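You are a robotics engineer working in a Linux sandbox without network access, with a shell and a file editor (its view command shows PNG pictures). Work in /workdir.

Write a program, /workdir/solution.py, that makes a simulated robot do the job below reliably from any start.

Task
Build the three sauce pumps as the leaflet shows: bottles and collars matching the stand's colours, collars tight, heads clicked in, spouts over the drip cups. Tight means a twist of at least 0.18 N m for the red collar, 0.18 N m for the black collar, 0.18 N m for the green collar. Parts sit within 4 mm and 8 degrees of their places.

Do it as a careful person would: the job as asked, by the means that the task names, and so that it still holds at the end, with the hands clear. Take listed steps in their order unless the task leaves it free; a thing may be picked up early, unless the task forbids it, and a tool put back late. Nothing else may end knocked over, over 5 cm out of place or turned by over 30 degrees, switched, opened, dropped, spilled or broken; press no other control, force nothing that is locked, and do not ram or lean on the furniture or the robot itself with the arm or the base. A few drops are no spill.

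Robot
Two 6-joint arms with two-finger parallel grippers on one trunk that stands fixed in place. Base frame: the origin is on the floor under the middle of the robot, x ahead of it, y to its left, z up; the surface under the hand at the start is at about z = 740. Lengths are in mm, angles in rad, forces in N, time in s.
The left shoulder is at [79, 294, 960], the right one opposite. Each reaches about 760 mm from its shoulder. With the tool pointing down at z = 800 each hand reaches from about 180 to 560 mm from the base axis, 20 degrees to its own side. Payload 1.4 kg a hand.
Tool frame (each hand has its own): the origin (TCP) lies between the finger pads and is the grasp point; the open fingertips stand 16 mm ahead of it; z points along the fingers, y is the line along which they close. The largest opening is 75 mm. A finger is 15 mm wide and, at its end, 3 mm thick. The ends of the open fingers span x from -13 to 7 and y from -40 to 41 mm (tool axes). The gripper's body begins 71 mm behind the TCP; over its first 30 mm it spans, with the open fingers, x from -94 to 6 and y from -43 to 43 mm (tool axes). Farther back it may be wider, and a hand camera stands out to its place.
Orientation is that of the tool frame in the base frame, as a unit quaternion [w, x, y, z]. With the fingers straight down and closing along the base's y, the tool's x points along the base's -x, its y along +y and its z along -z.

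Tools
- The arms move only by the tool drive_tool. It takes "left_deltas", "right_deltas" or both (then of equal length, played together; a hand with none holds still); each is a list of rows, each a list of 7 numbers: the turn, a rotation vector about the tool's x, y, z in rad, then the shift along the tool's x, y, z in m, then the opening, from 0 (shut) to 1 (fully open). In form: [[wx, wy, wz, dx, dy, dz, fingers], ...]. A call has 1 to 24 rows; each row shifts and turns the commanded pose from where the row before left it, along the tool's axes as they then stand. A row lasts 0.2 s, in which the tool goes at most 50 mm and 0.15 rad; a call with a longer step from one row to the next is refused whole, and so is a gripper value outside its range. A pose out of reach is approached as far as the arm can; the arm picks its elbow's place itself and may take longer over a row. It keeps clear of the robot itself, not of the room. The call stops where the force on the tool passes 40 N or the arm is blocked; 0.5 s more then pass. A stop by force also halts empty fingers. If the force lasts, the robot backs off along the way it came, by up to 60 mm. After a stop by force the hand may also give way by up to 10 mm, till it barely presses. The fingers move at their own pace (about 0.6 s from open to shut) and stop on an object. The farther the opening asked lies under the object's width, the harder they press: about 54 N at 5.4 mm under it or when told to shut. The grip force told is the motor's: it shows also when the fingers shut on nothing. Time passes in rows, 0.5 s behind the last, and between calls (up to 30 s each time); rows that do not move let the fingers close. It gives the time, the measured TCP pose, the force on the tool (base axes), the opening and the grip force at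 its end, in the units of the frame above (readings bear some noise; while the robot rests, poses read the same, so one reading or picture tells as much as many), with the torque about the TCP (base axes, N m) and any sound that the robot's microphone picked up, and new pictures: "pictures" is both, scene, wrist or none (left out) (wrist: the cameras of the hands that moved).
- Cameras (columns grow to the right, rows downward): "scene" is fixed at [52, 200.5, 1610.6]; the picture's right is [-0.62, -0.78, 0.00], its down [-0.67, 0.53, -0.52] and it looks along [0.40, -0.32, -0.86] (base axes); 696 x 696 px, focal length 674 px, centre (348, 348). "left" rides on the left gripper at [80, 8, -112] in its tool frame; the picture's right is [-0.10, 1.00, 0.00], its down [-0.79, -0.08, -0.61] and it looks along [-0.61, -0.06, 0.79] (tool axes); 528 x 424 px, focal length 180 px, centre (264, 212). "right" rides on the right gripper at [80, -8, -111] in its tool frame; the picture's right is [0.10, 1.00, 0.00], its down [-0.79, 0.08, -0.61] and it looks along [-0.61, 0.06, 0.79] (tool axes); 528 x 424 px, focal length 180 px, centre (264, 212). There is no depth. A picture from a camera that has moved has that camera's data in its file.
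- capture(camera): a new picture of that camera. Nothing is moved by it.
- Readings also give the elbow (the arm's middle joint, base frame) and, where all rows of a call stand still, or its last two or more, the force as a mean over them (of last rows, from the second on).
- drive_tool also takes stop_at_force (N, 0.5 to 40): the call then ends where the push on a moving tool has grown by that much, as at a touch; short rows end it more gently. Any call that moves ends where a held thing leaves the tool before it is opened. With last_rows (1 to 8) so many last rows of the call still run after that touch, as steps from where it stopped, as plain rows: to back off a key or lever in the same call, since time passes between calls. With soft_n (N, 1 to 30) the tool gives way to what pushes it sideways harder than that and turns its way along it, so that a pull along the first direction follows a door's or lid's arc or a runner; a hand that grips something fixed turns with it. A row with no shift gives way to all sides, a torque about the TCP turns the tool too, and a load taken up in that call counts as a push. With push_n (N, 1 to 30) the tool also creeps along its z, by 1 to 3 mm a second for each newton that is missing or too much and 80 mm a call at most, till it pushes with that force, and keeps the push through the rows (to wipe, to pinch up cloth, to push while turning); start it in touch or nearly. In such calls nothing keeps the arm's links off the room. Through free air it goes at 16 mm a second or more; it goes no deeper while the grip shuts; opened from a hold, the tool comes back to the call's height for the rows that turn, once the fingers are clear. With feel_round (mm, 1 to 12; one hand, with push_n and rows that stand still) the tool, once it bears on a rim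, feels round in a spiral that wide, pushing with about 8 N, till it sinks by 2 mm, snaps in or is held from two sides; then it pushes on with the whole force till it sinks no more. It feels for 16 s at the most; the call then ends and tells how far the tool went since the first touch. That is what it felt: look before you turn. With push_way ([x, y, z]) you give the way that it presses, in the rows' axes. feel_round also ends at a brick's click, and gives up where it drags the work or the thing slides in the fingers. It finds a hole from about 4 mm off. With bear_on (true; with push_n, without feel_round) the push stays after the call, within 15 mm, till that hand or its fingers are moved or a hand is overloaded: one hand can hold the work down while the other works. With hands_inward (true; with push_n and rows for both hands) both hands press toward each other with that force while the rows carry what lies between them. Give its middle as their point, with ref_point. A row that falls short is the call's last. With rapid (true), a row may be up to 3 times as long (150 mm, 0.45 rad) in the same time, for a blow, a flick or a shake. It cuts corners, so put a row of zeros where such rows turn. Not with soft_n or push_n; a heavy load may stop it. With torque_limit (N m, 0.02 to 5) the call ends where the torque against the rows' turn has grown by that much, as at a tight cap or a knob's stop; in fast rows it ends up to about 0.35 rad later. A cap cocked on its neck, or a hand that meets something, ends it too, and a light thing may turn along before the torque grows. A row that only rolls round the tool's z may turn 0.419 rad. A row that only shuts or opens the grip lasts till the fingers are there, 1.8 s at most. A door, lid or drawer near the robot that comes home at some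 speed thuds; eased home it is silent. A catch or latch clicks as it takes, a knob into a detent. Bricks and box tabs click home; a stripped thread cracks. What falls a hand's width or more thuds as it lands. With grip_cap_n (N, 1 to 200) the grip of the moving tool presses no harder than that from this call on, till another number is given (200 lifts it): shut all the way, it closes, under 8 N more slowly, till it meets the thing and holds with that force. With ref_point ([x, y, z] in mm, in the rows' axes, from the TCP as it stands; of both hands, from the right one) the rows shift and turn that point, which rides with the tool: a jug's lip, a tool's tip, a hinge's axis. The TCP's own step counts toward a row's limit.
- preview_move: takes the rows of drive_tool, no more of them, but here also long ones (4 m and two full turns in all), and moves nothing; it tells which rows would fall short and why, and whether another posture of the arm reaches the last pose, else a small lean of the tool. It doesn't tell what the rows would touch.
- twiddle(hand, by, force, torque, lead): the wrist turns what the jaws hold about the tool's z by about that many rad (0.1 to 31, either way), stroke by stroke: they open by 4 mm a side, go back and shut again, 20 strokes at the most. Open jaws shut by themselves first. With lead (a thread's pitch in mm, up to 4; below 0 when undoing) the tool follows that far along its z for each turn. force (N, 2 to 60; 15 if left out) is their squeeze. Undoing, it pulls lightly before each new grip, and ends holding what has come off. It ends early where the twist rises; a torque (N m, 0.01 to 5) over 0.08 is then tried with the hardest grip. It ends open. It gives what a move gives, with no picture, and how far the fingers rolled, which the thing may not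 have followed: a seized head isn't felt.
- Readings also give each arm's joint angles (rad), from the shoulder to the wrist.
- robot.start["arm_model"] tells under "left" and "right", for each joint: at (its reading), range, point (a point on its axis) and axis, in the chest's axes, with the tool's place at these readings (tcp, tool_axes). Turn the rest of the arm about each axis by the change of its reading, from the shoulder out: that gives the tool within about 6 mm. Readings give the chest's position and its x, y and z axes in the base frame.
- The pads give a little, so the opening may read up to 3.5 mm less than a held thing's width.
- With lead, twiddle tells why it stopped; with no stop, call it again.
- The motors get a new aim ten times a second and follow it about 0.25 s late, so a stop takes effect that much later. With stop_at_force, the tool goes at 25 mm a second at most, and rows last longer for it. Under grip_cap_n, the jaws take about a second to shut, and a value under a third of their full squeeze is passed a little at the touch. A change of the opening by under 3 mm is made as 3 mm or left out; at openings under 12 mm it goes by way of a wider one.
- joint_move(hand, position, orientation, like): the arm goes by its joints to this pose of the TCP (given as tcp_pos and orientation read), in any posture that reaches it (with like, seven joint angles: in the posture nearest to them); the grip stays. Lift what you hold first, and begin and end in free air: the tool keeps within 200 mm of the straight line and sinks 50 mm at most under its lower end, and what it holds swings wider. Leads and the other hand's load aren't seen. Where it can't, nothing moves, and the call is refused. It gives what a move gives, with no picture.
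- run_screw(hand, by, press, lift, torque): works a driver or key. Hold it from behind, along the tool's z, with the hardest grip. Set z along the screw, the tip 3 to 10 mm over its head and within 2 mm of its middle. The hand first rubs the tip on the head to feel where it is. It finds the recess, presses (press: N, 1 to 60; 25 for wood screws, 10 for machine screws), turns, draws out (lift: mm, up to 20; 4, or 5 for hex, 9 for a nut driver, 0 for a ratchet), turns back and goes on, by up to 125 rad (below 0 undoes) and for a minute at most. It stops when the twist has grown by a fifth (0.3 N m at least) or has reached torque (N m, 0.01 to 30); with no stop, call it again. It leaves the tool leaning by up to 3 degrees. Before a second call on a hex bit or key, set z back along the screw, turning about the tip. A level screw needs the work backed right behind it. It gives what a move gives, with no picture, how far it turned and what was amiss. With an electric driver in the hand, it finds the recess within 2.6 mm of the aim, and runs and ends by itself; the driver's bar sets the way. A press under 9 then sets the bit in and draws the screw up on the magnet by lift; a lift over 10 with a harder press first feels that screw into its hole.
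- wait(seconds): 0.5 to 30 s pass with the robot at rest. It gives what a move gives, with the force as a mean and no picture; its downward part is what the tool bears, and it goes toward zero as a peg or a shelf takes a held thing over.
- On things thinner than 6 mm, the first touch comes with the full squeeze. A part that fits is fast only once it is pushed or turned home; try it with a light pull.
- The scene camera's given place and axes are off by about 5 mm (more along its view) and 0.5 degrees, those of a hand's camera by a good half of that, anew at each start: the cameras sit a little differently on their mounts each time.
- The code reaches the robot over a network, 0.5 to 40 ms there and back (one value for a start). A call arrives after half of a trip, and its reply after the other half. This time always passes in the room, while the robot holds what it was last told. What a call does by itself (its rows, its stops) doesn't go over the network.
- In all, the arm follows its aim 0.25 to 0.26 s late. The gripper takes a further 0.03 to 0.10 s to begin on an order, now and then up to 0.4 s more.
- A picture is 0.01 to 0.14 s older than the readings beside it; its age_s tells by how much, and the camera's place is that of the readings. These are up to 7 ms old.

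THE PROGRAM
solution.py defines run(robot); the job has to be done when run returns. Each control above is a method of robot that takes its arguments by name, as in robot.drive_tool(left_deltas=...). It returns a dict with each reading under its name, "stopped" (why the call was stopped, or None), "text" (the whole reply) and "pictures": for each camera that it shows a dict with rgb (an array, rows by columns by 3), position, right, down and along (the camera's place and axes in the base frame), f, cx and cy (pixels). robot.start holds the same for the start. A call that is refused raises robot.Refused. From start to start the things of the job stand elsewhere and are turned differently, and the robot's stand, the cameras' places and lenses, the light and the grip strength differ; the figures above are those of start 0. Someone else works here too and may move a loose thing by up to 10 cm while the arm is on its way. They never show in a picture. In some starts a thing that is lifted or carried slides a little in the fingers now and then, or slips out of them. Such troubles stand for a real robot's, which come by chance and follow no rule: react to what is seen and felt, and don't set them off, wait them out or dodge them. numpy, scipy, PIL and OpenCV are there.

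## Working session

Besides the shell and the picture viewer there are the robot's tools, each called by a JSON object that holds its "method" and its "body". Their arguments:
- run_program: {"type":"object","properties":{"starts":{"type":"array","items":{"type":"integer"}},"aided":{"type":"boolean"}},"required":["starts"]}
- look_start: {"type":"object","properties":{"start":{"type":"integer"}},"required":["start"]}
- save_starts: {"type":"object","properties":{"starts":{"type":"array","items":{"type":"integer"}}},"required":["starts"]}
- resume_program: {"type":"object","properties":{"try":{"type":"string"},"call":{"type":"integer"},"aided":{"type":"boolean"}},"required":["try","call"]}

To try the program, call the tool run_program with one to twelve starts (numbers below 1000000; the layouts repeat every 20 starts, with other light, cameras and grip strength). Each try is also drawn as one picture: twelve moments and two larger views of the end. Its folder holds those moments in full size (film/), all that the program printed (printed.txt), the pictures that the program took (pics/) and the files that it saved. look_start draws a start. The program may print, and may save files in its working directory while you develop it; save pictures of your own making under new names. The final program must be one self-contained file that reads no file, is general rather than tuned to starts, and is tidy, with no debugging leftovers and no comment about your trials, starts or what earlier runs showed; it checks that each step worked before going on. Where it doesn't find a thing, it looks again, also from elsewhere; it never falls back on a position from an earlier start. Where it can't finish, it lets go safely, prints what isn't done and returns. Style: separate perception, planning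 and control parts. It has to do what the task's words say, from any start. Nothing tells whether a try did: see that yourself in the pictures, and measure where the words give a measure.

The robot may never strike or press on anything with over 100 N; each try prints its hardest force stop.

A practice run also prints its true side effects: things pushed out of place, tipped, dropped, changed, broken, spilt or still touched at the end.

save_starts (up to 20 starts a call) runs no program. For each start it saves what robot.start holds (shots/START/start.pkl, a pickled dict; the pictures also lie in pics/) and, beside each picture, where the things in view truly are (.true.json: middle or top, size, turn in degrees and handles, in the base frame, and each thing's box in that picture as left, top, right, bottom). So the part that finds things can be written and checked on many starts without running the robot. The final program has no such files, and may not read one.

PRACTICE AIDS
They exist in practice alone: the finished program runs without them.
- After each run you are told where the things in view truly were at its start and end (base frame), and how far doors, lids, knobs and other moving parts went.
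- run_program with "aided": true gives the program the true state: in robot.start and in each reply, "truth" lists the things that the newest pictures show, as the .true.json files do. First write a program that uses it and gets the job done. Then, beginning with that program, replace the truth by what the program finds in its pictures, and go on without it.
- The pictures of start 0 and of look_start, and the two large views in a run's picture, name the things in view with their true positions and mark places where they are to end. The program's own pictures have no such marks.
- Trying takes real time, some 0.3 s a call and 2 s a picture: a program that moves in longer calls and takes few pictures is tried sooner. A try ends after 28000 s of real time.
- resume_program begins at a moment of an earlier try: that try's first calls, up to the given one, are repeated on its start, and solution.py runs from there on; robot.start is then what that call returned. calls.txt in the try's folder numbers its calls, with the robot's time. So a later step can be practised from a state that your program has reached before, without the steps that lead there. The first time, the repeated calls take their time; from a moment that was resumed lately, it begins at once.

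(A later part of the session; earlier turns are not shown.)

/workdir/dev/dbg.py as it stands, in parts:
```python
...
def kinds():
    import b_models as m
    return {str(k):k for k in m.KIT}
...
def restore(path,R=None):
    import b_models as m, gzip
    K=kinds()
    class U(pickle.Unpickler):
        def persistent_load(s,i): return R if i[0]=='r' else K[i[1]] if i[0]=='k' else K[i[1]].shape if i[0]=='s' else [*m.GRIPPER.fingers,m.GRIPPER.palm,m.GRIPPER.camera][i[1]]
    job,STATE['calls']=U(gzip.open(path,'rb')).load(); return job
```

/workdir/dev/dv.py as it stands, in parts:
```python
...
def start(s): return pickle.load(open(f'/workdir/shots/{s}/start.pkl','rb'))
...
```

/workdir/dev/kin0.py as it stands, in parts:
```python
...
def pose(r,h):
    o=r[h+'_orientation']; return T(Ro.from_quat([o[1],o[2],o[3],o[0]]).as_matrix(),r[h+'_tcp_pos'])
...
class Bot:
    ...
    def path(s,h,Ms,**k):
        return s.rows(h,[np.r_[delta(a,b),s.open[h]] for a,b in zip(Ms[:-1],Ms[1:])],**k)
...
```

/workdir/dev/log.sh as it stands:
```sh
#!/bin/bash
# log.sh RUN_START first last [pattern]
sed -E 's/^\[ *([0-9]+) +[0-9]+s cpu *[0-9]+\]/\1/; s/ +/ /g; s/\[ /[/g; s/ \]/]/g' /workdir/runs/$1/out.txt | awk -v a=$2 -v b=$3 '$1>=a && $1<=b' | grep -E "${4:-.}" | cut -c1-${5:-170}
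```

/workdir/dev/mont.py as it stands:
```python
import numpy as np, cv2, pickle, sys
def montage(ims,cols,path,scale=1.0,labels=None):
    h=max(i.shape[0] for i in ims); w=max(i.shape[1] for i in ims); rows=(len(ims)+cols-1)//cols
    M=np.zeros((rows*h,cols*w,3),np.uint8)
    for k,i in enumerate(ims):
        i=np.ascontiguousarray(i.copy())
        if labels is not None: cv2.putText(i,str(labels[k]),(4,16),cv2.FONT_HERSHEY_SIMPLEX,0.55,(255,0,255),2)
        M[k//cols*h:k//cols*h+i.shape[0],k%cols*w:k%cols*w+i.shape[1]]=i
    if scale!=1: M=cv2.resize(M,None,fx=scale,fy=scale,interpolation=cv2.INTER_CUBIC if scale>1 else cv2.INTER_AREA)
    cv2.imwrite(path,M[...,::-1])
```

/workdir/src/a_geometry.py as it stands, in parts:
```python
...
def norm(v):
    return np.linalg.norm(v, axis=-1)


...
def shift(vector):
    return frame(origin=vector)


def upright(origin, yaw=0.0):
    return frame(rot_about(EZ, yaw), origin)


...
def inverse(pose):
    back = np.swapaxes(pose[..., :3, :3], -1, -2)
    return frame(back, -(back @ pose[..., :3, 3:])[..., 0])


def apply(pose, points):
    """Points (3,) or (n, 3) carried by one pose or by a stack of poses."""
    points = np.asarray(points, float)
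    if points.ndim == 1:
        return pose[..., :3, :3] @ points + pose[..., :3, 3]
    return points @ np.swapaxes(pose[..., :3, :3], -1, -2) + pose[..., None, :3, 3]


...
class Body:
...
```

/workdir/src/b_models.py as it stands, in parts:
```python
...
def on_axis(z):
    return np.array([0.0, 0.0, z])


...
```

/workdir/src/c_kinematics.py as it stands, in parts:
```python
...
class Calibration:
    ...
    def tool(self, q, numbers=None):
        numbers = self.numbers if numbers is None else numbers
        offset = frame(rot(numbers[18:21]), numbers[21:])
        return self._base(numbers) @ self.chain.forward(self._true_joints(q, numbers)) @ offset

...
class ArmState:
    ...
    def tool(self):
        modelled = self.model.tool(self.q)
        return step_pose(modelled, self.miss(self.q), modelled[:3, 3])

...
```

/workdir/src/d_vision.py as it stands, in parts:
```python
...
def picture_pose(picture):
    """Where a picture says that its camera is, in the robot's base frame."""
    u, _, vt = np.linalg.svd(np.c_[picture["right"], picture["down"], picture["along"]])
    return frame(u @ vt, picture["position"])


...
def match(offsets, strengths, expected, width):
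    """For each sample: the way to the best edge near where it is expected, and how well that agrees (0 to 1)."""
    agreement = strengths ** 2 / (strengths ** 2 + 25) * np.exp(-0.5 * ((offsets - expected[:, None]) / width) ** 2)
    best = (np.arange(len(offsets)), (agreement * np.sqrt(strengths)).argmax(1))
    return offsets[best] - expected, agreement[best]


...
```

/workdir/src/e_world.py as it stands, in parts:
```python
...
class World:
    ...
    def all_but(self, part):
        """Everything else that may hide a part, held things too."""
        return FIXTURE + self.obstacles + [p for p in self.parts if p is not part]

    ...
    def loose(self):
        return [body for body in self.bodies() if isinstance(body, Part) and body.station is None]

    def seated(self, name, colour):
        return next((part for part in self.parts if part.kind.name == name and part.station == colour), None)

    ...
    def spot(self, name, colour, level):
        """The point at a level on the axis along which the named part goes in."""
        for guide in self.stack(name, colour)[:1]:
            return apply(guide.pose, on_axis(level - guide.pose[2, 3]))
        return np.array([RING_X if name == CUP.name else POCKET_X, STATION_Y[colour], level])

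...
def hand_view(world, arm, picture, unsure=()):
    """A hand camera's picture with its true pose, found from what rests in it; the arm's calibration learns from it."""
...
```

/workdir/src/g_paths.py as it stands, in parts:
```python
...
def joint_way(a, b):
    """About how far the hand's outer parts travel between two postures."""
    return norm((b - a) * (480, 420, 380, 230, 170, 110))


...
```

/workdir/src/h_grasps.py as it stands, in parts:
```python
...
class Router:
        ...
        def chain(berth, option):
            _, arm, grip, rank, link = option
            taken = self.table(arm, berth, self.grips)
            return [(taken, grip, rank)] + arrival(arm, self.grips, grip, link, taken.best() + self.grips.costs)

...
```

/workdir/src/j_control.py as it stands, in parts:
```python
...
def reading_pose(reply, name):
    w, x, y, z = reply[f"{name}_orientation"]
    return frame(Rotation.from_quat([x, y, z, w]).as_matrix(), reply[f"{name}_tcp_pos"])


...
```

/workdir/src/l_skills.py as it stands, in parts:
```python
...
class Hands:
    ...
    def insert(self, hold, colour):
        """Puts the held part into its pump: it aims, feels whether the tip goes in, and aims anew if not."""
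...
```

```bash
cd /workdir; cat dev/show.py | head -20; python - <<'E'
import glob,cv2,numpy as np
fs=[]
for r,cs in (('042_start17',(789,810,854,872,891)),('042_start8',(865,885,904,923,961)),('042_start0',(64,115,697,715,743))):
    for c in cs:
        g=sorted(glob.glob(f'runs/{r}/dbg/{c:04d}_*refit*'))
        if g: fs.append(g[0])
ims=[cv2.resize(cv2.imread(f),(320,320)) for f in fs]
while len(ims)%5: ims.append(0*ims[0])
cv2.imwrite('pics/m.png',np.vstack([np.hstack(ims[i:i+5]) for i in range(0,len(ims),5)]))
E
dev/log.sh 042_start17 785 811 'look|refit spring' ; cat src/d_vision.py
```

```text
import sys,glob,cv2; sys.path.insert(0,'/workdir/dev')
from mont import montage
"usage: show.py run first last [cols] [filter]"
d=glob.glob(f'/workdir/runs/{sys.argv[1]}')[0] if '_' in sys.argv[1] else glob.glob(f'/workdir/runs/{sys.argv[1]}*')[0]; a,b=int(sys.argv[2]),int(sys.argv[3])
F=[f for f in sorted(glob.glob(d+'/dbg/*.jpg')) if a<=int(f.split('/')[-1][:4])<=b and (len(sys.argv)<6 or sys.argv[5] in f)]
cols=int(sys.argv[4]) if len(sys.argv)>4 else 4; w=min(560,1600//cols)
montage([cv2.resize(i:=cv2.imread(f)[...,::-1],(w,w*i.shape[0]//i.shape[1]),interpolation=cv2.INTER_AREA) for f in F[:cols*4]],cols,'/workdir/pics/m.png'); print(len(F))
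785 look r 232 0.66 [0.33 0.08 -0.13 -1.72 2.3 -0.13]
789 look r 219 0.64 [0.08 -0.13 -0.04 -0.64 0.05 0.18]
789 refit spring [-0. 0. -0. 0.83 0.27 0.08] 0 0.03
793 look r 189 0.7 [0.13 -0.01 0.1 0.21 -1.4 0.35]
795 look r 256 0.62 [0.21 -0.12 -0.12 -0.09 -0.58 -0.17]
797 look r 346 0.61 [-0.14 0.05 -0.06 -0.51 1.26 -0.94]
800 look r 161 0.45 [0.13 -0.13 0.19 -0.23 0.81 -0.59]
803 look r 197 0.51 [-0.01 0.06 -0.09 0.84 0.11 0.09]
810 look r 195 0.69 [-0.04 -0.13 -0.16 -0.71 -1.33 -0.78]
810 refit spring [0.04 -0. 0. 1.57 0.04 -0.13] 0 0.03
from c_kinematics import *

# ======================================================================================================================
# Perception: pictures, and fitting models to their edges
# ======================================================================================================================

OPPONENTS = np.array([[1 / 3, 1 / 3, 1 / 3], [1, -1, 0], [0.5, 0.5, -1]], np.float32)
PALETTE = np.array([(150, 150, 150), (125, 92, 70), (190, 40, 35), (70, 145, 55), (45, 43, 42), (185, 150, 40),
                    (205, 205, 198), (150, 150, 150), (205, 203, 192), (0, 0, 0)]) @ OPPONENTS.T


def contrast_tables():
    """For each pair of materials: the change of colour to look for, and how much the opposite change counts."""
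    count = len(PALETTE)
    change, opposite = np.zeros((count, count, 3)), np.zeros((count, count))
    for a, b in itertools.product(range(UNKNOWN), repeat=2):
        d = PALETTE[a] - PALETTE[b]
        if norm(d[1:]) > 15:
            brightness = 0.0 if {a, b} & {GREY, COIL} else 0.5 if BLACK in (a, b) else 0.15
            change[a, b] = unit(d * (brightness, 1, 1))
        elif abs(d[0]) > 30:
            change[a, b, 0], opposite[a, b] = 0.6 * np.sign(d[0]), 0.5 * (abs(d[0]) < 80)
        else:
            change[a, b, 0], opposite[a, b] = 0.4, 1
    return change, opposite


EDGE_CHANGE, EDGE_OPPOSITE = contrast_tables()


def white_balance(rgb):
    pixels, gain = rgb[::4, ::4].reshape(-1, 3).astype(np.float32), np.ones(3)
    for tolerance in (0.25, 0.12, 0.06):
        balanced = pixels * gain
        level = balanced.mean(1)
        grey = (np.ptp(balanced, axis=1) < tolerance * level) & (level > 80) & (pixels.max(1) < 245)
        if grey.sum() > 50:
            gain = gain / np.median(balanced[grey] / level[grey, None], 0)
    return gain.astype(np.float32)


def picture_pose(picture):
    """Where a picture says that its camera is, in the robot's base frame."""
    u, _, vt = np.linalg.svd(np.c_[picture["right"], picture["down"], picture["along"]])
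    return frame(u @ vt, picture["position"])


class View:
    """A picture, its camera's pose, and the parts of the robot that may stand in it."""

    def __init__(self, picture, pose, riders=(), others=()):
        self.rgb, self.pose = np.asarray(picture["rgb"], np.uint8), pose
        self.focal, self.centre = picture["f"], np.array([picture["cx"], picture["cy"]]) - 0.5
        self.size = np.array(self.rgb.shape[1::-1])
        self.gain = white_balance(self.rgb)
        self.riders, self.others = list(riders), list(others)

    @property
    def eye(self):
        return self.pose[:3, 3]

    @property
    def own_hand(self):
        """riders are given in the camera's frame and go with it; others stand in the room."""
        return [Body(b.shape, self.pose @ b.pose) for b in self.riders]

    @property
    def robot(self):
        return self.own_hand + self.others

    def balanced(self):
        return self.rgb * self.gain

    def project(self, points, pose=None):
        local = apply(inverse(self.pose if pose is None else pose), points)
        return local[..., :2] / np.maximum(local[..., 2:], 1e-3) * self.focal + self.centre, local[..., 2]

    def rays(self, pixels):
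        return np.c_[(pixels - self.centre) / self.focal, np.ones(len(pixels))] @ self.pose[:3, :3].T

    def inside(self, pixels, depth, border=3):
        return (depth > 15) & ((pixels > border) & (pixels < self.size - 1 - border)).all(-1)

    def colours(self, pixels):
        """Brightness, red against green and yellow against blue at a table of places."""
        low = np.clip(pixels.min((0, 1)).astype(int) - 3, 0, self.size - 2)
        high = np.clip(pixels.max((0, 1)).astype(int) + 5, low + 2, self.size)
        patch = cv2.transform(self.rgb[low[1]:high[1], low[0]:high[0]].astype(np.float32), OPPONENTS * self.gain)
        return sample(cv2.GaussianBlur(patch, (0, 0), 0.6), pixels - low, cv2.INTER_CUBIC)

    def covered(self, bodies, grow=0):
        """Mask of the pixels in which these bodies stand."""
        mask = np.zeros(self.rgb.shape[:2], np.uint8)
        for body in bodies:
            for solid in body.shape.solids:
                local = in_front(apply(inverse(self.pose) @ body.pose, solid.corners))
                if len(local) > 2:
                    pixels = np.clip(local[:, :2] / local[:, 2:] * self.focal + self.centre, -1e4, 1e4)
                    cv2.fillConvexPoly(mask, cv2.convexHull(np.round(pixels * 4).astype(np.int32)), 1, shift=2)
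        return cv2.dilate(mask, np.ones((2 * grow + 1,) * 2, np.uint8)) > 0


def in_front(corners, near=10.0):
    """The corners of a convex solid in a camera's frame, cut off just before the lens."""
    front, back = corners[corners[:, 2] >= near], corners[corners[:, 2] < near]
    a, b = front[:, None], back[None]
    return np.vstack([front, (a + (b - a) * (a[..., 2:] - near) / (a[..., 2:] - b[..., 2:])).reshape(-1, 3)])


def sample(image, pixels, how=cv2.INTER_LINEAR):
    """The image's values at a table of places."""
    return cv2.remap(image, pixels.astype(np.float32), None, how, borderMode=cv2.BORDER_REPLICATE)


def edge_points(body, eye):
    """Points on a body's edges and outlines, their directions, and which of them exist from this eye."""
    edges = body.shape.edges
    points, directions = apply(body.pose, edges[:, :3]), edges[:, 3:6] @ body.pose[:3, :3].T
    rod = edges[:, 6] > 0
    found = [(points[~rod], directions[~rod], np.ones((~rod).sum(), bool))]
    middle, axis, radius, slope = points[rod], directions[rod], edges[rod, 6:7], edges[rod, 7:8]
    height = np.sum((eye - middle) * axis, -1, keepdims=True)
    toward = eye - middle - height * axis
    cosine = np.clip((radius + slope * height) / np.maximum(norm(toward)[:, None], 1e-6), -1, 1)
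    for side in (1, -1):
        outward = cosine * unit(toward) + side * np.sqrt(1 - cosine ** 2) * np.cross(axis, unit(toward))
        found.append((middle + radius * outward, unit(axis + slope * outward), np.abs(cosine[:, 0]) < 0.97))
    return [np.concatenate(column) for column in zip(*found)]


class Edges:
    """The edge samples of some bodies that a view should show, with the materials on either side of them."""

    def __init__(self, view, bodies, scene):
        points, directions, exists = map(np.concatenate, zip(*[edge_points(b, view.eye) for b in bodies]))
        pixels, depth = view.project(points)
        index = np.flatnonzero(exists & view.inside(pixels, depth))
        cells = np.floor(np.c_[pixels[index] / 2.5, points[index] / 12]) @ (1, 1e3, 1e6, 1e8, 1e10)
        index = index[np.unique(cells, return_index=True)[1]]
        points, pixels, depth = points[index], pixels[index], depth[index]
        tangents = unit(view.project(points + 0.5 * directions[index])[0] - pixels)
        normals = tangents[:, ::-1] * (-1, 1)
        aside = normals * np.maximum(0.8, 0.6 * view.focal / depth)[:, None]
        hit, material, _ = first_hits(list(scene) + view.robot, view.eye,
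                                      view.rays(np.vstack([pixels, pixels + aside, pixels - aside])),
                                      np.repeat([0.5, 0, 0], len(pixels)))
        sides = material.reshape(3, -1)[1:].T
        seen = (hit[:len(pixels)] > depth - 1) & (sides != UNKNOWN).all(1)
        self.view, self.index, self.sides = view, index[seen], sides[seen]
        self.points, self.pixels, self.normals = points[seen], pixels[seen], normals[seen]
        self.telling = self.sides[:, 0] != self.sides[:, 1]

    def __len__(self):
        return len(self.points)

    def search(self, reach):
        """Offsets along each normal at which the picture has an edge of the right kind, and its strength there."""
        steps = np.arange(-reach - 1, reach + 1.01, 0.5)
        if not len(self):
            return np.zeros((2, 0, len(steps) - 4))
        lines = self.pixels[:, None] + steps[:, None] * self.normals[:, None]
        tangents = (self.normals[:, ::-1] * (1, -1))[:, None]
        profile = self.view.colours(np.vstack([lines - tangents, lines, lines + tangents]))
        profile = profile.reshape(3, len(self), len(steps), 3).mean(0)
        rise = np.einsum("ntc,nc->nt", profile[:, 2:] - profile[:, :-2], EDGE_CHANGE[tuple(self.sides.T)])
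        rise = np.maximum(rise, -rise * EDGE_OPPOSITE[tuple(self.sides.T)][:, None])
        before, here, after = rise[:, :-2], rise[:, 1:-1], rise[:, 2:]
        peak = (here > before) & (here >= after) & (here > 0)
        offsets = steps[2:-2] + 0.25 * peak * (before - after) / np.minimum(before - 2 * here + after, -1e-6)
        return offsets, here * peak * np.where(self.telling, 1, 0.5)[:, None]

    def jacobian(self, pivot):
        """How far each sample goes along its normal for a small turn about the pivot and a shift of its body."""
        local = apply(inverse(self.view.pose), self.points)
        slope = np.c_[self.normals, -np.sum(self.normals * local[:, :2], -1) / local[:, 2]]
        slope = slope * self.view.focal / local[:, 2:] @ self.view.pose[:3, :3].T
        return np.c_[np.cross(self.points - pivot, slope), slope]


def match(offsets, strengths, expected, width):
    """For each sample: the way to the best edge near where it is expected, and how well that agrees (0 to 1)."""
    agreement = strengths ** 2 / (strengths ** 2 + 25) * np.exp(-0.5 * ((offsets - expected[:, None]) / width) ** 2)
    best = (np.arange(len(offsets)), (agreement * np.sqrt(strengths)).argmax(1))
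    return offsets[best] - expected, agreement[best]


@dataclass
class Fit:
    pose: np.ndarray
    information: np.ndarray
    count: int = 0
    support: float = 0.0

    @property
    def usable(self):
        return self.support > 0.2 and self.count > 8

    @property
    def good(self):
        return self.support > 0.25 and self.count > 15

    @property
    def merit(self):
        """Unlike the support, this gains nothing from edges being hidden."""
        return self.count * (self.support - 0.3)


def fit_pose(pose, pivot_in_pose, covariance, measure, widths):
    """Moves a pose from its guess till edges agree. measure(pose, pivot) gives pairs of Edges and their Jacobian."""
    guess, prior = pose, np.linalg.inv(covariance)
    fit = Fit(pose, np.zeros((6, 6)))
    for width in widths:
        pivot = apply(pose, pivot_in_pose)
        pairs = [(edges, jacobian) for edges, jacobian in measure(pose, pivot) if len(edges)]
        if not pairs:
            break
        offsets, strengths = map(np.concatenate, zip(*[edges.search(np.ceil(2.5 * width)) for edges, _ in pairs]))
        jacobian, telling = np.vstack([j for _, j in pairs]), np.concatenate([edges.telling for edges, _ in pairs])
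        drift, step = pose_step(guess @ shift(pivot_in_pose), pose @ shift(pivot_in_pose)), np.zeros(6)
        for _ in range(6):
            miss, agreement = match(offsets, strengths, jacobian @ step, width)
            weights = agreement * (telling | (width < 2.5)) / width ** 2
            information = jacobian.T @ (jacobian * weights[:, None])
            step = step + np.linalg.solve(information + prior, jacobian.T @ (weights * miss) - prior @ (drift + step))
        pose = step_pose(pose, step, pivot)
        fit = Fit(pose, information, int(telling.sum()), agreement[telling].sum() / max(telling.sum(), 1))
    return fit


def spread(turn, way):
    return np.diag(np.repeat([turn, way], 3) ** 2.0)


def fit_camera(view, landmarks, scene, covariance, widths, pivot=np.zeros(3)):
    """Corrects a view's pose by the edges of things whose places are known."""
    def measure(pose, about):
        view.pose = pose
        edges = Edges(view, landmarks, scene)
        return [(edges, -edges.jacobian(about))]

    fit = fit_pose(view.pose, pivot, covariance, measure, widths)
    view.pose = fit.pose
    return fit


def fit_body(views, body, scene, covariance, widths, pivot=None, along=()):
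    """The pose near the body's at which its edges agree best with the views.

    scene holds the other bodies, and along those that move as one with it.
    """
    def measure(pose, about):
        trials = [Body(b.shape, pose @ inverse(body.pose) @ b.pose) for b in (body, *along)]
        found = [Edges(view, trials, list(scene) + trials) for view in views]
        return [(edges, edges.jacobian(about)) for edges in found]

    return fit_pose(body.pose, body.shape.centre if pivot is None else pivot, covariance, measure, widths)


def brownness(view):
    """Per pixel, from -1 to 1: whether it has the board's colour; 0 where the robot stands."""
    red, green, blue = cv2.split(cv2.GaussianBlur(view.balanced(), (0, 0), 1.0) + 3)
    warm, yellow = np.log(red / green), np.log(green / blue)
    brown = (warm > 0.14) & (warm < 0.55) & (yellow > 0.1) & (yellow < 0.55)
    return np.where(view.covered(view.robot, 2), 0, np.where(brown, 1, -1)).astype(np.float32)


def board_probes():
    """Points on and around the board, and whether they are brown (1) or not (-1)."""
    x, y = np.meshgrid(np.arange(-210.0, 211, 20), np.arange(-410.0, 411, 20))
    on_board = (np.abs(x) < BOARD_HALF[0]) & (np.abs(y) < BOARD_HALF[1])
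    on_stand = (x > -55) & (x < 95) & (np.abs(y) < 125)
    points = np.stack([x, y, np.where(on_stand, PLATE_Z, 0)], -1).reshape(-1, 3)
    return points, np.where(on_board & ~on_stand, 1.0, -1.0).ravel()


def board_agreement(view, brown, poses):
    """For each of these camera poses: how well the brown in the picture lies where the board would."""
    points, sign = board_probes()
    pixels, depth = view.project(points, poses)
    value = sample(brown, pixels) * view.inside(pixels, depth, 0)
    return np.where(sign > 0, np.where(value < 0, 0.6 * value, value), -np.maximum(value, 0)).sum(-1)


def search_camera(view, covariance, pivot=np.zeros(3)):
    """Brings a view's pose near to the truth when its guess may be far off."""
    random = np.random.default_rng(0)
    brown = cv2.GaussianBlur(brownness(view), (0, 0), 1.5)
    anchor, prior = view.pose @ shift(pivot), np.linalg.inv(covariance)
    mean, scatter = np.zeros(6), covariance
    for _ in range(7):
        steps = np.vstack([mean, random.multivariate_normal(mean, scatter, 250)])
        poses = frame(rot(steps[:, :3]) @ anchor[:3, :3], anchor[:3, 3] + steps[:, 3:]) @ shift(-pivot)
        score = board_agreement(view, brown, poses) - 1.5 * np.einsum("ni,ij,nj->n", steps, prior, steps)
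        best = np.argsort(-score)[:20]
        mean, scatter = steps[best].mean(0), 1.3 * np.cov(steps[best].T) + 0.002 * covariance
    view.pose = poses[best[0]]


def find_board(view):
    """The robot's base frame as seen from the board, from a view whose pose is given in the base frame."""
    brown = cv2.GaussianBlur(brownness(view), (0, 0), 3)
    best = np.array([480.0, -100.0, 0.0])
    for reach, count in (((240, 360, 0.6), (13, 19, 7)), ((40, 40, 0.15), (9, 9, 7)), ((10, 10, 0.04), (7, 7, 7))):
        grid = np.stack(np.meshgrid(*[np.linspace(-r, r, n) for r, n in zip(reach, count)]), -1).reshape(-1, 3) + best
        bases = inverse(upright(np.c_[grid[:, :2], np.full(len(grid), BOARD_IN_BASE_Z)], grid[:, 2]))
        score = np.concatenate([board_agreement(view, brown, part @ view.pose) for part in np.array_split(bases, 8)])
        best, base = grid[score.argmax()], bases[score.argmax()]
    return base
```

View /workdir/pics/m.png

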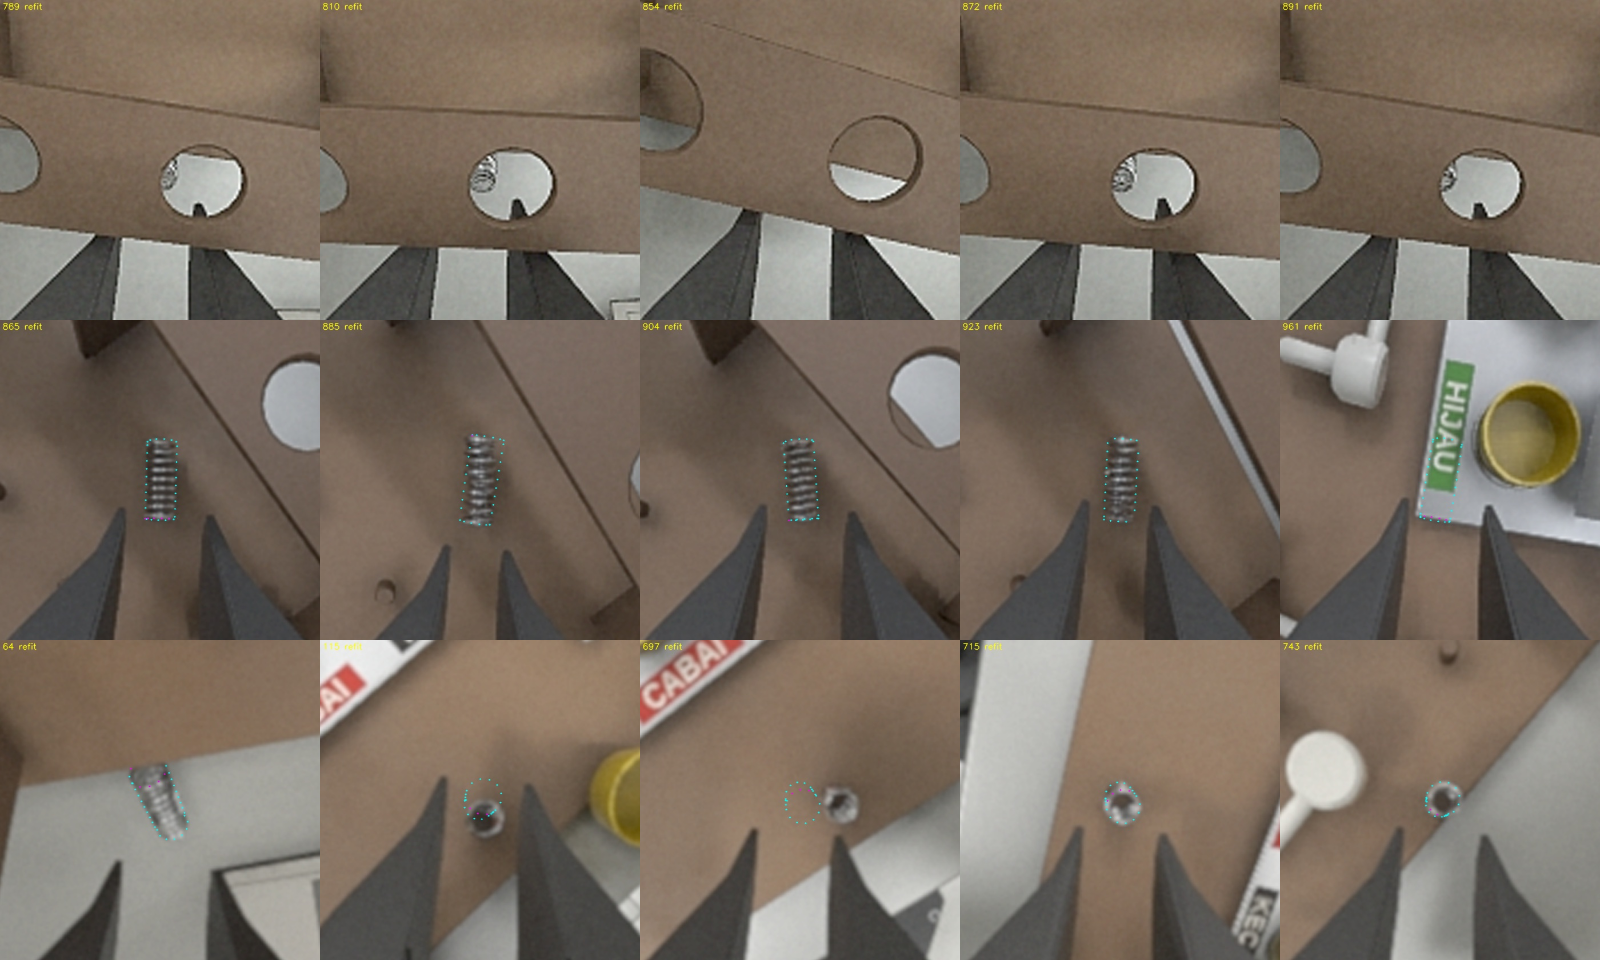

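```bash
cd /workdir; ls runs/042_start17/ ; ls runs/042_start17/pics | sed -n '1,8p'; ls runs/042_start17/pics | wc -l; f=$(ls runs/042_start17/pics/*right.json | sed -n 20p); echo $f; cat $f | head -c 700; echo; sed -n '1,12p' runs/042_start17/calls.txt | cut -c1-150; sed -n '1,94p' src/b_models.py; grep -n "class ArmState" -A48 src/c_kinematics.py
```

```text
calls.txt
cp
dbg
film
film.png
out.txt
pics
printed.txt
replies.txt
solution.py
000_left.json
000_left.png
000_right.json
000_right.png
000_scene.json
000_scene.png
003_left.json
003_left.png
758
runs/042_start17/pics/089_right.json
{"position": [427.5, -220.0, 940.3], "right": [-0.6851, -0.7284, -0.0005], "down": [-0.7142, 0.6715, 0.1973], "along": [-0.1434, 0.1356, -0.9803], "f": 180.2, "cx": 264.0, "cy": 212.0, "age_s": 0.111}
1 1.1 s drive_tool
2 2.0 s drive_tool
3 2.0 s capture
4 3.1 s drive_tool
5 4.1 s drive_tool
6 4.1 s capture
7 4.2 s capture
8 5.1 s drive_tool
9 6.0 s drive_tool
10 6.0 s capture
11 7.2 s drive_tool
12 8.1 s drive_tool
from a_geometry import *

# ======================================================================================================================
# Models. All poses from here on are in the board's frame: its origin is the middle of the board's top.
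# ======================================================================================================================

GREY, BROWN, RED, GREEN, BLACK, YELLOW, WHITE, COIL, PAPER, UNKNOWN = range(10)
COLOURS = {"red": RED, "black": BLACK, "green": GREEN}

BOARD_IN_BASE_Z, TABLE_Z, BOARD_HALF = 750.0, -10.0, np.array([159.2, 359.2])
PLATE_Z, POCKET_X, POCKET_TOP, RING_X = 7.5, 55.3, 43.8, -11.0
STATION_Y = {"red": 80.0, "black": 0.0, "green": -80.0}
HOLDER_YS = (-200.0, -255.0, -310.0)
PEG_X, PEG_TOP, SOCKET_X, SOCKET_TOP, RACK_X, RACK_TOP = 35.4, 12.3, -39.6, 25.2, 125.0, 99.5

CUP_HEIGHT, CUP_RADIUS = 20.0, 22.3
BOTTLE_HALF, BOTTLE_HEIGHT, NECK_RADIUS = 27.4, 104.0, 16.2
TUBE_HEIGHT, TUBE_RADIUS, BORE_RADIUS, FLANGE_Z, FLANGE_TOP = 119.4, 10.4, 7.5, 93.0, 95.0
COLLAR_HEIGHT, COLLAR_RADIUS, COLLAR_HOLE, COLLAR_CEILING = 16.0, 20.5, 11.0, 14.0
SPRING_HEIGHT, SPRING_RADIUS = 36.0, 6.85
STEM_HEIGHT, STEM_RADIUS, HEAD_HEIGHT, KNOB_RADIUS = 27.0, 4.75, 44.5, 14.0
SPOUT_ROOT, SPOUT_BEND, SPOUT_END = np.array([[0, 0, 38.0], [66, 0, 36.4], [67, 0, 23.4]])
SPOUT_RADIUS = 4.1

LEAFLET_HALF, LEAFLET_LENGTH, LEAFLET_LEAN = 210.0, 300.0, 30 * DEG
MAX_OPENING, FINGERTIP = 75.0, 16.0


def rectangle(x0, x1, y0, y1, z):
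    return np.array([[x0, y0, z], [x1, y0, z], [x1, y1, z], [x0, y1, z]], float)


def on_axis(z):
    return np.array([0.0, 0.0, z])


def board_shape():
    (x, y), shape = BOARD_HALF, Shape(BROWN)
    shape.box((-x, -y, TABLE_Z + 2.9), (x, y, 0))
    shape.outline(rectangle(-x, x, -y, y, -1), (54, 120)).outline(rectangle(-x, x, -y, y, TABLE_Z + 2.9), (54, 120))
    return shape.finish()


def stand_shape():
    plate = rectangle(-55.2, 94.7, -124.6, 124.6, PLATE_Z)
    shape = Shape(BROWN).hull(plate * (1, 1, 0), plate - 0.1 * EZ)
    shape.of(GREY).hull(plate - 0.2 * EZ, plate).outline(plate, (22, 36))
    for colour, y in STATION_Y.items():
        outer, inner = (rectangle(POCKET_X - h, POCKET_X + h, y - h, y + h, POCKET_TOP) for h in (31.8, 30.0))
        shape.of(GREY).outline(outer, (8,)).circle((RING_X, y, PLATE_Z + 3), 22, 14)
        for k in range(4):
            top = np.vstack([outer[[k - 1, k]], inner[[k - 1, k]]])
            shape.hull(top, top * (1, 1, 0)).line(outer[k], (*outer[k, :2], PLATE_Z), 5)
        label = rectangle(-51.7, -37.7, y - 29.7, y + 29.7, PLATE_Z + 0.05)
        shape.of(COLOURS[colour]).hull(label, label - 0.2 * EZ).outline(label, (4, 12))
    return shape.finish()


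def holders_shape():
    """The pegs and sockets in which springs and heads may stand."""
    shape = Shape(BROWN)
    for y in HOLDER_YS:
        peg, socket = np.array([[PEG_X, y, 0], [SOCKET_X, y, 0]])
        shape.of(BROWN).rod(peg, peg + PEG_TOP * EZ, 4.3, count=2).circle(peg + PEG_TOP * EZ, 4.3, 6)
        top = socket + SOCKET_TOP * EZ
        shape.rod(socket, top, 9.2, count=4).circle(top, 9.2, 10).circle(socket, 9.2, 8)
        shape.of(BLACK).rod(top - EZ, top + 0.05 * EZ, 5).circle(top, 5, 10)
    return shape.finish()


def rack_shape():
    shape, y = Shape(BROWN), HOLDER_YS[1]
    outer = rectangle(RACK_X - 19.8, RACK_X + 19.8, y - 84.3, y + 84.3, RACK_TOP)
    inner = rectangle(RACK_X - 19.8, RACK_X + 19.8, y - 80.3, y + 80.3, RACK_TOP - 3)
    shape.hull(outer, outer - 3 * EZ).outline(outer, (7, 22)).outline(inner, (7, 22))
    for side in (slice(0, 2), slice(2, 4)):
        top = np.vstack([outer[side], inner[side]])
        shape.hull(top, top * (1, 1, 0))
        for corner in top:
            shape.line(corner, corner * (1, 1, 0), 12)
    for y in HOLDER_YS:
        hole = np.array([RACK_X - 0.5, y, RACK_TOP])
        shape.of(GREY).rod(hole - EZ, hole + 0.05 * EZ, 10.9).circle(hole, 10.9, 12)
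    return shape.finish()


def leaflet_face(u, v):
    """Points of the leaflet's face in its own frame; u runs from -1 to 1 to the right, v from 0 to 1 upward."""
    u, v = np.broadcast_arrays(np.asarray(u, float), np.asarray(v, float))
    length = v * LEAFLET_LENGTH
    return np.stack([length * np.sin(LEAFLET_LEAN), -u * LEAFLET_HALF, length * np.cos(LEAFLET_LEAN) + 5], -1)


def leaflet_shape():
163:class ArmState:
164-    """What is known of one arm: its readings, its calibration, its camera's mount and what it holds."""
165-
166-    def __init__(self, name, base_pose):
167-        self.name, self.side = name, 1 if name == "left" else -1
168-        self.chain = Chain(self.side)
169-        self.model = Calibration(self.chain, base_pose)
170-        self.q, self.opening = np.zeros(6), MAX_OPENING
171-        self.mount = np.eye(4)
172-        self.held, self.site, self.in_hand, self.held_width = None, np.zeros(3), np.eye(4), 0.0
173-        self.seen_at, self.seen_miss = np.zeros(6), np.zeros(6)
174-
175-    def miss(self, q):
176-        """What the calibration missed at the last located picture; that holds for readings near it."""
177-        return self.seen_miss * np.exp(-0.5 * (norm(q - self.seen_at) / 0.6) ** 2)
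178-
179-    @property
180-    def tool(self):
181-        modelled = self.model.tool(self.q)
182-        return step_pose(modelled, self.miss(self.q), modelled[:3, 3])
183-
184-    @property
185-    def root(self):
186-        return self.model.links(np.zeros(6))[0] - SHOULDER_SET * EX
187-
188-    def readings_for(self, pose):
189-        """The joint readings at which the tool truly has this pose."""
190-        return self.model.solve(step_pose(pose, -self.miss(self.model.solve(pose)[0]), pose[:3, 3]))[0]
191-
192-    def saw_tool_at(self, pose, information=None):
193-        if information is not None:
194-            self.model.learn(self.q, pose, information)
195-        self.seen_at, self.seen_miss = self.q, pose_step(self.model.tool(self.q), pose)
196-        if self.held:
197-            self.held.pose = pose @ self.in_hand
198-
199-    def link_bodies(self):
200-        joints = self.model.links(self.q)
201-        return [Body(shape, frame(axes_from(b - a, across(b - a)), a))
202-                for shape, a, b in zip(LINK_SHAPES, joints, joints[1:])]
203-
204-    def bodies(self):
205-        return GRIPPER.bodies(self.tool, self.opening) + self.link_bodies()
```

```bash
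cd /workdir; cat dev/dv.py; cat dev/pics.py; dev/log.sh 042_start0 692 699 . 150
```

```text
"dev helpers"
import sys; sys.path+=['/workdir/src','/workdir/dev'] if any('/snap/' in p for p in sys.path) else []; sys.path[:0]=[] if '/workdir/src' in sys.path else ['/workdir/src','/workdir/dev']
import pickle,time,json,glob,os
from d_vision import *
from mont import montage
np.set_printoptions(precision=2,suppress=True,linewidth=200)
OFFS=pickle.load(open('/workdir/dev/g3.pkl','rb'))[1]
def board0(s): return np.array([490+OFFS[s%20][0],-190+OFFS[s%20][1],750.])
def start(s): return pickle.load(open(f'/workdir/shots/{s}/start.pkl','rb'))
def crop(view,sc,box,gamma=1):
    x0,y0,x1,y1=box if box is not None else (0,0,*view.size)
    M=np.array([[sc,0,(0.5-x0)*sc-0.5],[0,sc,(0.5-y0)*sc-0.5]],float)
    im=view.rgb if gamma==1 else (255*(view.rgb/255.)**gamma).astype(np.uint8)
    return cv2.warpAffine(im,M,(int((x1-x0)*sc),int((y1-y0)*sc)),flags=cv2.INTER_CUBIC),M
def draw(view,bodies,scene,sc=2,box=None,col=(0,255,255),gamma=1,r=16):
    im,M=crop(view,sc,box,gamma)
    if bodies:
        e=Edges(view,bodies,scene)
        for p,t in zip(e.pixels@M[:,:2].T+M[:,2],e.telling): cv2.circle(im,tuple((p*16).round().astype(int)),r,col if t else (255,0,255),-1,cv2.LINE_AA,4)
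    return im
def around(view,p,half):
    uv,z=view.project(np.asarray(p,float)); return (uv[0]-half,uv[1]-half,uv[0]+half,uv[1]+half)
def truth(s):
    th={}
    for c in ['scene','left','right']:
        for t in json.load(open(f'/workdir/shots/{s%20}/pics/000_{c}.true.json'))['things']: th[(t['name'],tuple(t['centre']))]=t
    return [dict(t,centre=np.array(t['centre'])-board0(s)) for t in th.values()]
def read_pose(r,h):
    o=r[h+'_orientation']; return frame(Rotation.from_quat([o[1],o[2],o[3],o[0]]).as_matrix(),r[h+'_tcp_pos'])
def read_joints(r,h): return np.delete(r[h+'_joint angles'],2)
SIDE={'left':1,'right':-1}
import sys,glob,os,re; sys.path.insert(0,'/workdir/dev')
from mont import montage
import cv2
run,a,b,cols=sys.argv[1],int(sys.argv[2]),int(sys.argv[3]),int(sys.argv[4]); flt=sys.argv[5] if len(sys.argv)>5 else ''
F=sorted([f for f in glob.glob(f'/workdir/runs/{run}/pics/*{flt}.png') if a<=int(os.path.basename(f).split('_')[0])<=b],key=lambda f:int(os.path.basename(f).split('_')[0]))
ims=[cv2.imread(f)[...,::-1] for f in F]; ims=[cv2.resize(i[60:484,84:612],(528,424)) if i.shape[0]>500 else i for i in ims]
montage(ims,cols,'/workdir/pics/m.png',float(sys.argv[6]) if len(sys.argv)>6 else min(1,1500/528/cols),[os.path.basename(f)[:-4] for f in F]); print(len(F))
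692 track red collar [-0.79 -0.2 0.07] 186 0.33
692 seated red collar [0.02 0.09 0.16] 60 0.34
692 sits? red collar [0.02 0.09 0.] 129.86 60 0.34 free 0.36 [-4.39 -1.22 0.08 -0.42 -0.76 1.83] | true-est [1.11 -0.61 0.] tilt 0 (est 0) yaw -106.0 
692 TASK spring green place
692 PLAN take spring [-131.03 54.54 17.9] 1.87 r(-133,56,38 w14 tilt20) r(55,-82,160 w14 tilt20)
697 NOT LOCATED r 383 0.22 [0. 0. 0. 0. 0. 0.]
697 refit spring [0.04 -0.08 0. -0.88 -0.85 0.1] 21 0.04
697 SETBACK the spring is not where it was [-131.03 54.54 17.9]
```

```bash
cd /workdir; cat > dev/replay.py <<'E'
"rebuild located views of earlier runs"
import sys; sys.path[:0]=['/workdir/src','/workdir/dev']
import dbg,glob,os,re,json,pickle,gzip
from m_job import *
from dv import draw,around,crop
from mont import montage
dbg.P=lambda *a:None
import e_world,f_detect,f_track
for m in (e_world,f_detect,f_track): m.P=lambda *a:None; m.snap=lambda *a,**k:None
def lines(run): return [(int(l[1:5]),' '.join(l.split(']',1)[1].split())) for l in open(f'/workdir/runs/{run}/out.txt') if l.startswith('[')]
def cps(run): return sorted(int(os.path.basename(f)[:-4]) for f in glob.glob(f'/workdir/runs/{run}/cp/*.pkl'))
def job_at(run,call): return dbg.restore(f'/workdir/runs/{run}/cp/{max(c for c in cps(run) if c<=call)}.pkl')
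def picture(run,call,cam):
    f=f'/workdir/runs/{run}/pics/{call:03d}_{cam}'; p=json.load(open(f+'.json')); p['rgb']=cv2.imread(f+'.png')[...,::-1].copy(); return p
def put_arm(job,run,call,arm,opening):
    p=picture(run,call,arm.name); p0=picture(run,0,arm.name)
    if not hasattr(arm,'nominal'):
        s=int(run.split('start')[1]); st=pickle.load(open(f'/workdir/shots/{s%20}/start.pkl','rb'))
        arm.nominal=inverse(reading_pose(st,arm.name))@picture_pose(st['pictures'][arm.name])
    arm.q=arm.chain.inverse((picture_pose(p)@inverse(arm.nominal))[None])[0][0]; arm.opening=opening
    return p
def view_at(job,run,call,arm,opening,unsure=()):
    p=put_arm(job,run,call,arm,opening); arm.model.wander=None
    return hand_view(job.world,arm,p,unsure)
def dump(obj,path):
    import b_models as m
    K=dbg.kinds()
    class Pk(pickle.Pickler):
        def persistent_id(s,o):
            if isinstance(o,m.Kind): return ('k',str(o))
            if isinstance(o,m.Shape):
                for n,k in K.items():
                    if k.shape is o: return ('s',n)
                for n,k in enumerate([*m.GRIPPER.fingers,m.GRIPPER.palm,m.GRIPPER.camera]):
                    if k is o: return ('g',n)
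    with gzip.open(path,'wb',compresslevel=1) as f: Pk(f).dump((obj,0))
load=dbg.restore
E
cat > /tmp/mkset.py <<'E'
import sys; sys.path.insert(0,'/workdir/dev')
from replay import *
import copy
runs=sorted(os.path.basename(d) for d in glob.glob('/workdir/runs/042_*'))[int(sys.argv[1])::2]
S=[]
def scene_of(w,part): return [Body(b.shape,b.pose.copy()) for b in w.all_but(part) if b not in FIXTURE]
for run in runs:
    L=lines(run); job=None; part=None; task=''; n0=len(S)
    for i,(c,t) in enumerate(L):
        if t.startswith('TASK'):
            task=t
            if 'spring' in t or 'head' in t and 'place' in t:
                job=job_at(run,c); part=None; state=None
                # seated / empty samples from the last view of the previous task
                w=job.world
                for arm in w.arms:
                    v=job.lookout.last_view[arm]
                    if joint_way(arm.q,HOME)<60 or not v.located: continue
                    for col in STATION_Y:
                        if w.seated('collar',col) and not w.seated('head',col):
                            sp=w.seated('spring',col); pose=upright(w.spot('spring',col,FITTINGS['spring'].seat),0)
                            S.append(dict(type='seat',run=run,call=c,view=v,pose=pose,scene=scene_of(w,sp),label=sp is not None,col=col))
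        if 'spring' not in task or job is None: continue
        w=job.world
        m=re.match(r'PLAN take spring \[([^\]]*)\] \S+ ([lr])',t)
        if m:
            mid=np.array(m[1].split(),float); c2=[p for p in w.loose() if p.kind is SPRING and norm(p.middle-mid)<6]
            part=c2[0] if c2 else None; arm=w.arms[m[2]=='r']; arm.held=None; state='hover'; opening=25.7
        if part is None: continue
        if t.startswith('shut'): opening=float(t.split()[1]); state='shut'
        if t.startswith(('SETBACK','ENTERED')): part=None; arm.held=None; continue
        if t.startswith(('look','NOT LOC')):
            v=view_at(job,run,c,arm,opening,(part,))
            if state=='hover':
                S.append(dict(type='rest',run=run,call=c,view=v,pose=part.pose.copy(),scene=scene_of(w,part),label=True))
            else:
                if state=='shut':
                    arm.in_hand=inverse(arm.tool)@part.pose; arm.in_hand=shift(-apply(arm.in_hand,on_axis(18))[1]*EY)@arm.in_hand; arm.held=part; state='held'
                part.pose=arm.tool@arm.in_hand
                S.append(dict(type='held',run=run,call=c,view=v,pose=part.pose.copy(),scene=scene_of(w,part),label=True,tool=arm.tool))
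    print(run,len(S)-n0,flush=True)
dump(S,f'/workdir/cache/springs{sys.argv[1]}.pkl')
E
(python /tmp/mkset.py 0 & python /tmp/mkset.py 1; wait) 2>&1 | tail -20; grep -c "NOT LOC" runs/042_*/out.txt | tr '\n' ' '
```

```text
    v=view_at(job,run,c,arm,opening,(part,))
  File "/workdir/dev/replay.py", line 23, in view_at
    p=put_arm(job,run,call,arm,opening); arm.model.wander=None
  File "/workdir/dev/replay.py", line 16, in put_arm
    p=picture(run,call,arm.name); p0=picture(run,0,arm.name)
  File "/workdir/dev/replay.py", line 14, in picture
    f=f'/workdir/runs/{run}/pics/{call:03d}_{cam}'; p=json.load(open(f+'.json')); p['rgb']=cv2.imread(f+'.png')[...,::-1].copy(); return p
                                                                ~~~~^^^^^^^^^^^
FileNotFoundError: [Errno 2] No such file or directory: '/workdir/runs/042_start0/pics/697_right.json'
Traceback (most recent call last):
  File "/tmp/mkset.py", line 33, in <module>
    v=view_at(job,run,c,arm,opening,(part,))
  File "/workdir/dev/replay.py", line 23, in view_at
    p=put_arm(job,run,call,arm,opening); arm.model.wander=None
  File "/workdir/dev/replay.py", line 16, in put_arm
    p=picture(run,call,arm.name); p0=picture(run,0,arm.name)
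  File "/workdir/dev/replay.py", line 14, in picture
    f=f'/workdir/runs/{run}/pics/{call:03d}_{cam}'; p=json.load(open(f+'.json')); p['rgb']=cv2.imread(f+'.png')[...,::-1].copy(); return p
                                                                ~~~~^^^^^^^^^^^
FileNotFoundError: [Errno 2] No such file or directory: '/workdir/runs/042_start10/pics/720_right.json'
runs/042_start0/out.txt:2 runs/042_start10/out.txt:2 runs/042_start11/out.txt:0 runs/042_start13/out.txt:0 runs/042_start15/out.txt:2 runs/042_start16/out.txt:0 runs/042_start17/out.txt:0 runs/042_start18/out.txt:1 runs/042_start2/out.txt:0 runs/042_start3/out.txt:0 runs/042_start4/out.txt:3 runs/042_start8/out.txt:1 
```

```bash
cd /workdir; ls runs/042_start0/pics | grep png | sort -n | sed -n '1,6p;196,215p' | tr '\n' ' '; grep -c . runs/042_start0/calls.txt; sed -n '690,698p' runs/042_start0/calls.txt; ls runs/042_start0/pics | grep png | sort -n | tail -2;  grep -h "NOT LOC" runs/042_*/out.txt | cut -c1-60
```

```text
000_left.png 000_right.png 000_scene.png 003_left.png 006_left.png 007_left.png 648_right.png 650_right.png 653_right.png 655_right.png 662_scene.png 663_right.png 666_right.png 675_right.png 687_right.png 700_right.png 712_right.png 726_right.png 727_scene.png 731_scene.png 732_right.png 733_scene.png 735_right.png 737_right.png 740_right.png 742_right.png 999
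690 932.1 s drive_tool
691 932.1 s capture
692 932.4 s capture
693 934.9 s drive_tool
694 938.0 s drive_tool
695 939.2 s drive_tool
696 939.2 s capture
697 939.3 s capture
698 939.6 s capture
1032_right.png
1033_scene.png
[ 691   932s cpu  91] NOT LOCATED r 508 0.16 [0. 0. 0. 0. 0.
[ 697   939s cpu  93] NOT LOCATED r 383 0.22 [0. 0. 0. 0. 0.
[ 363   487s cpu  98] NOT LOCATED r 124 0.01 [0. 0. 0. 0. 0.
[ 367   499s cpu 100] NOT LOCATED r 131 0.27 [0. 0. 0. 0. 0.
[ 737   960s cpu  76] NOT LOCATED r 183 0.3 [0. 0. 0. 0. 0. 
[ 741   963s cpu  77] NOT LOCATED r 160 0.29 [0. 0. 0. 0. 0.
[1020  1399s cpu 174] NOT LOCATED r 24 0.66 [0. 0. 0. 0. 0. 
[ 495   659s cpu  74] NOT LOCATED r 14 0.96 [0. 0. 0. 0. 0. 
[ 498   661s cpu  74] NOT LOCATED r 15 0.95 [0. 0. 0. 0. 0. 
[ 500   663s cpu  74] NOT LOCATED r 22 0.94 [0. 0. 0. 0. 0. 
[1036  1469s cpu 219] NOT LOCATED r 3 0.7 [0. 0. 0. 0. 0. 0.
```

```bash
cd /workdir; python - <<'E'
import re
s=open('dev/replay.py').read()
s=s.replace('''    f=f'/workdir/runs/{run}/pics/{call:03d}_{cam}'; p=''','''    f=pic_names(run)[call]; assert cam in f; p=''').replace("; p0=picture(run,0,arm.name)","")
s=s.replace("def picture(",'''import functools
@functools.cache
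def pic_names(run):
    F=sorted((f[:-4] for f in glob.glob(f'/workdir/runs/{run}/pics/*.png') if not os.path.basename(f).startswith('000')),key=lambda f:int(os.path.basename(f).split('_')[0]))
    C=[int(l.split()[0]) for l in open(f'/workdir/runs/{run}/calls.txt') if l.strip().endswith('capture')]
    assert len(F)==len(C),(len(F),len(C)); return dict(zip(C,F))
def picture(''')
open('dev/replay.py','w').write(s)
E
(python /tmp/mkset.py 0 & python /tmp/mkset.py 1; wait) 2>&1 | tail -20; dev/log.sh 042_start0 640 699 'look|LOC|steer|BOARD|twists' 170 | tail -12
```

```text
042_start0 21
042_start11 0
042_start10 45
042_start15 30
042_start13 33
042_start17 35
042_start2 33
042_start16 36
042_start4 36
042_start18 34
042_start3 44
042_start8 29
641 steer [-0.32 -0.29 -0.58] 66 0.46
649 twists [0. 1. 7. 3. 6. 3.] idle [4. 7. 6. 6. 9. 3.] turned -220.0 off [-1.57 2.89 3.2] [-8.6 -5.6 0.7] 40.6
653 steer [-0.34 -0.26 -0.56] 60 0.46
661 twists [3. -1. 8. 5. 6. 3.] idle [4. 7. 6. 6. 9. 3.] turned -80.0 off [-2.62 3.62 3.56] [-9.9 -6. 0.4] 40.9
665 steer [-0.36 -0.15 -0.25] 60 0.42
673 twists [3. 2. 6. -2. 4. 4.] idle [4. 7. 6. 6. 9. 3.] turned 60.0 off [-1.68 2.52 3.66] [-0.9 -1.5 1.9] 40.3
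677 steer [0.05 0.22 0.5] 52 0.47
685 twists [4. 4. -3. 5. -2. 59.] idle [4. 7. 6. 6. 9. 3.] turned 200.0 off [-2.21 2.79 1.83] [-8.7 -7.6 -0.3] 40.9
691 NOT LOCATED r 508 0.16 [0. 0. 0. 0. 0. 0.]
697 NOT LOCATED r 383 0.22 [0. 0. 0. 0. 0. 0.]
```

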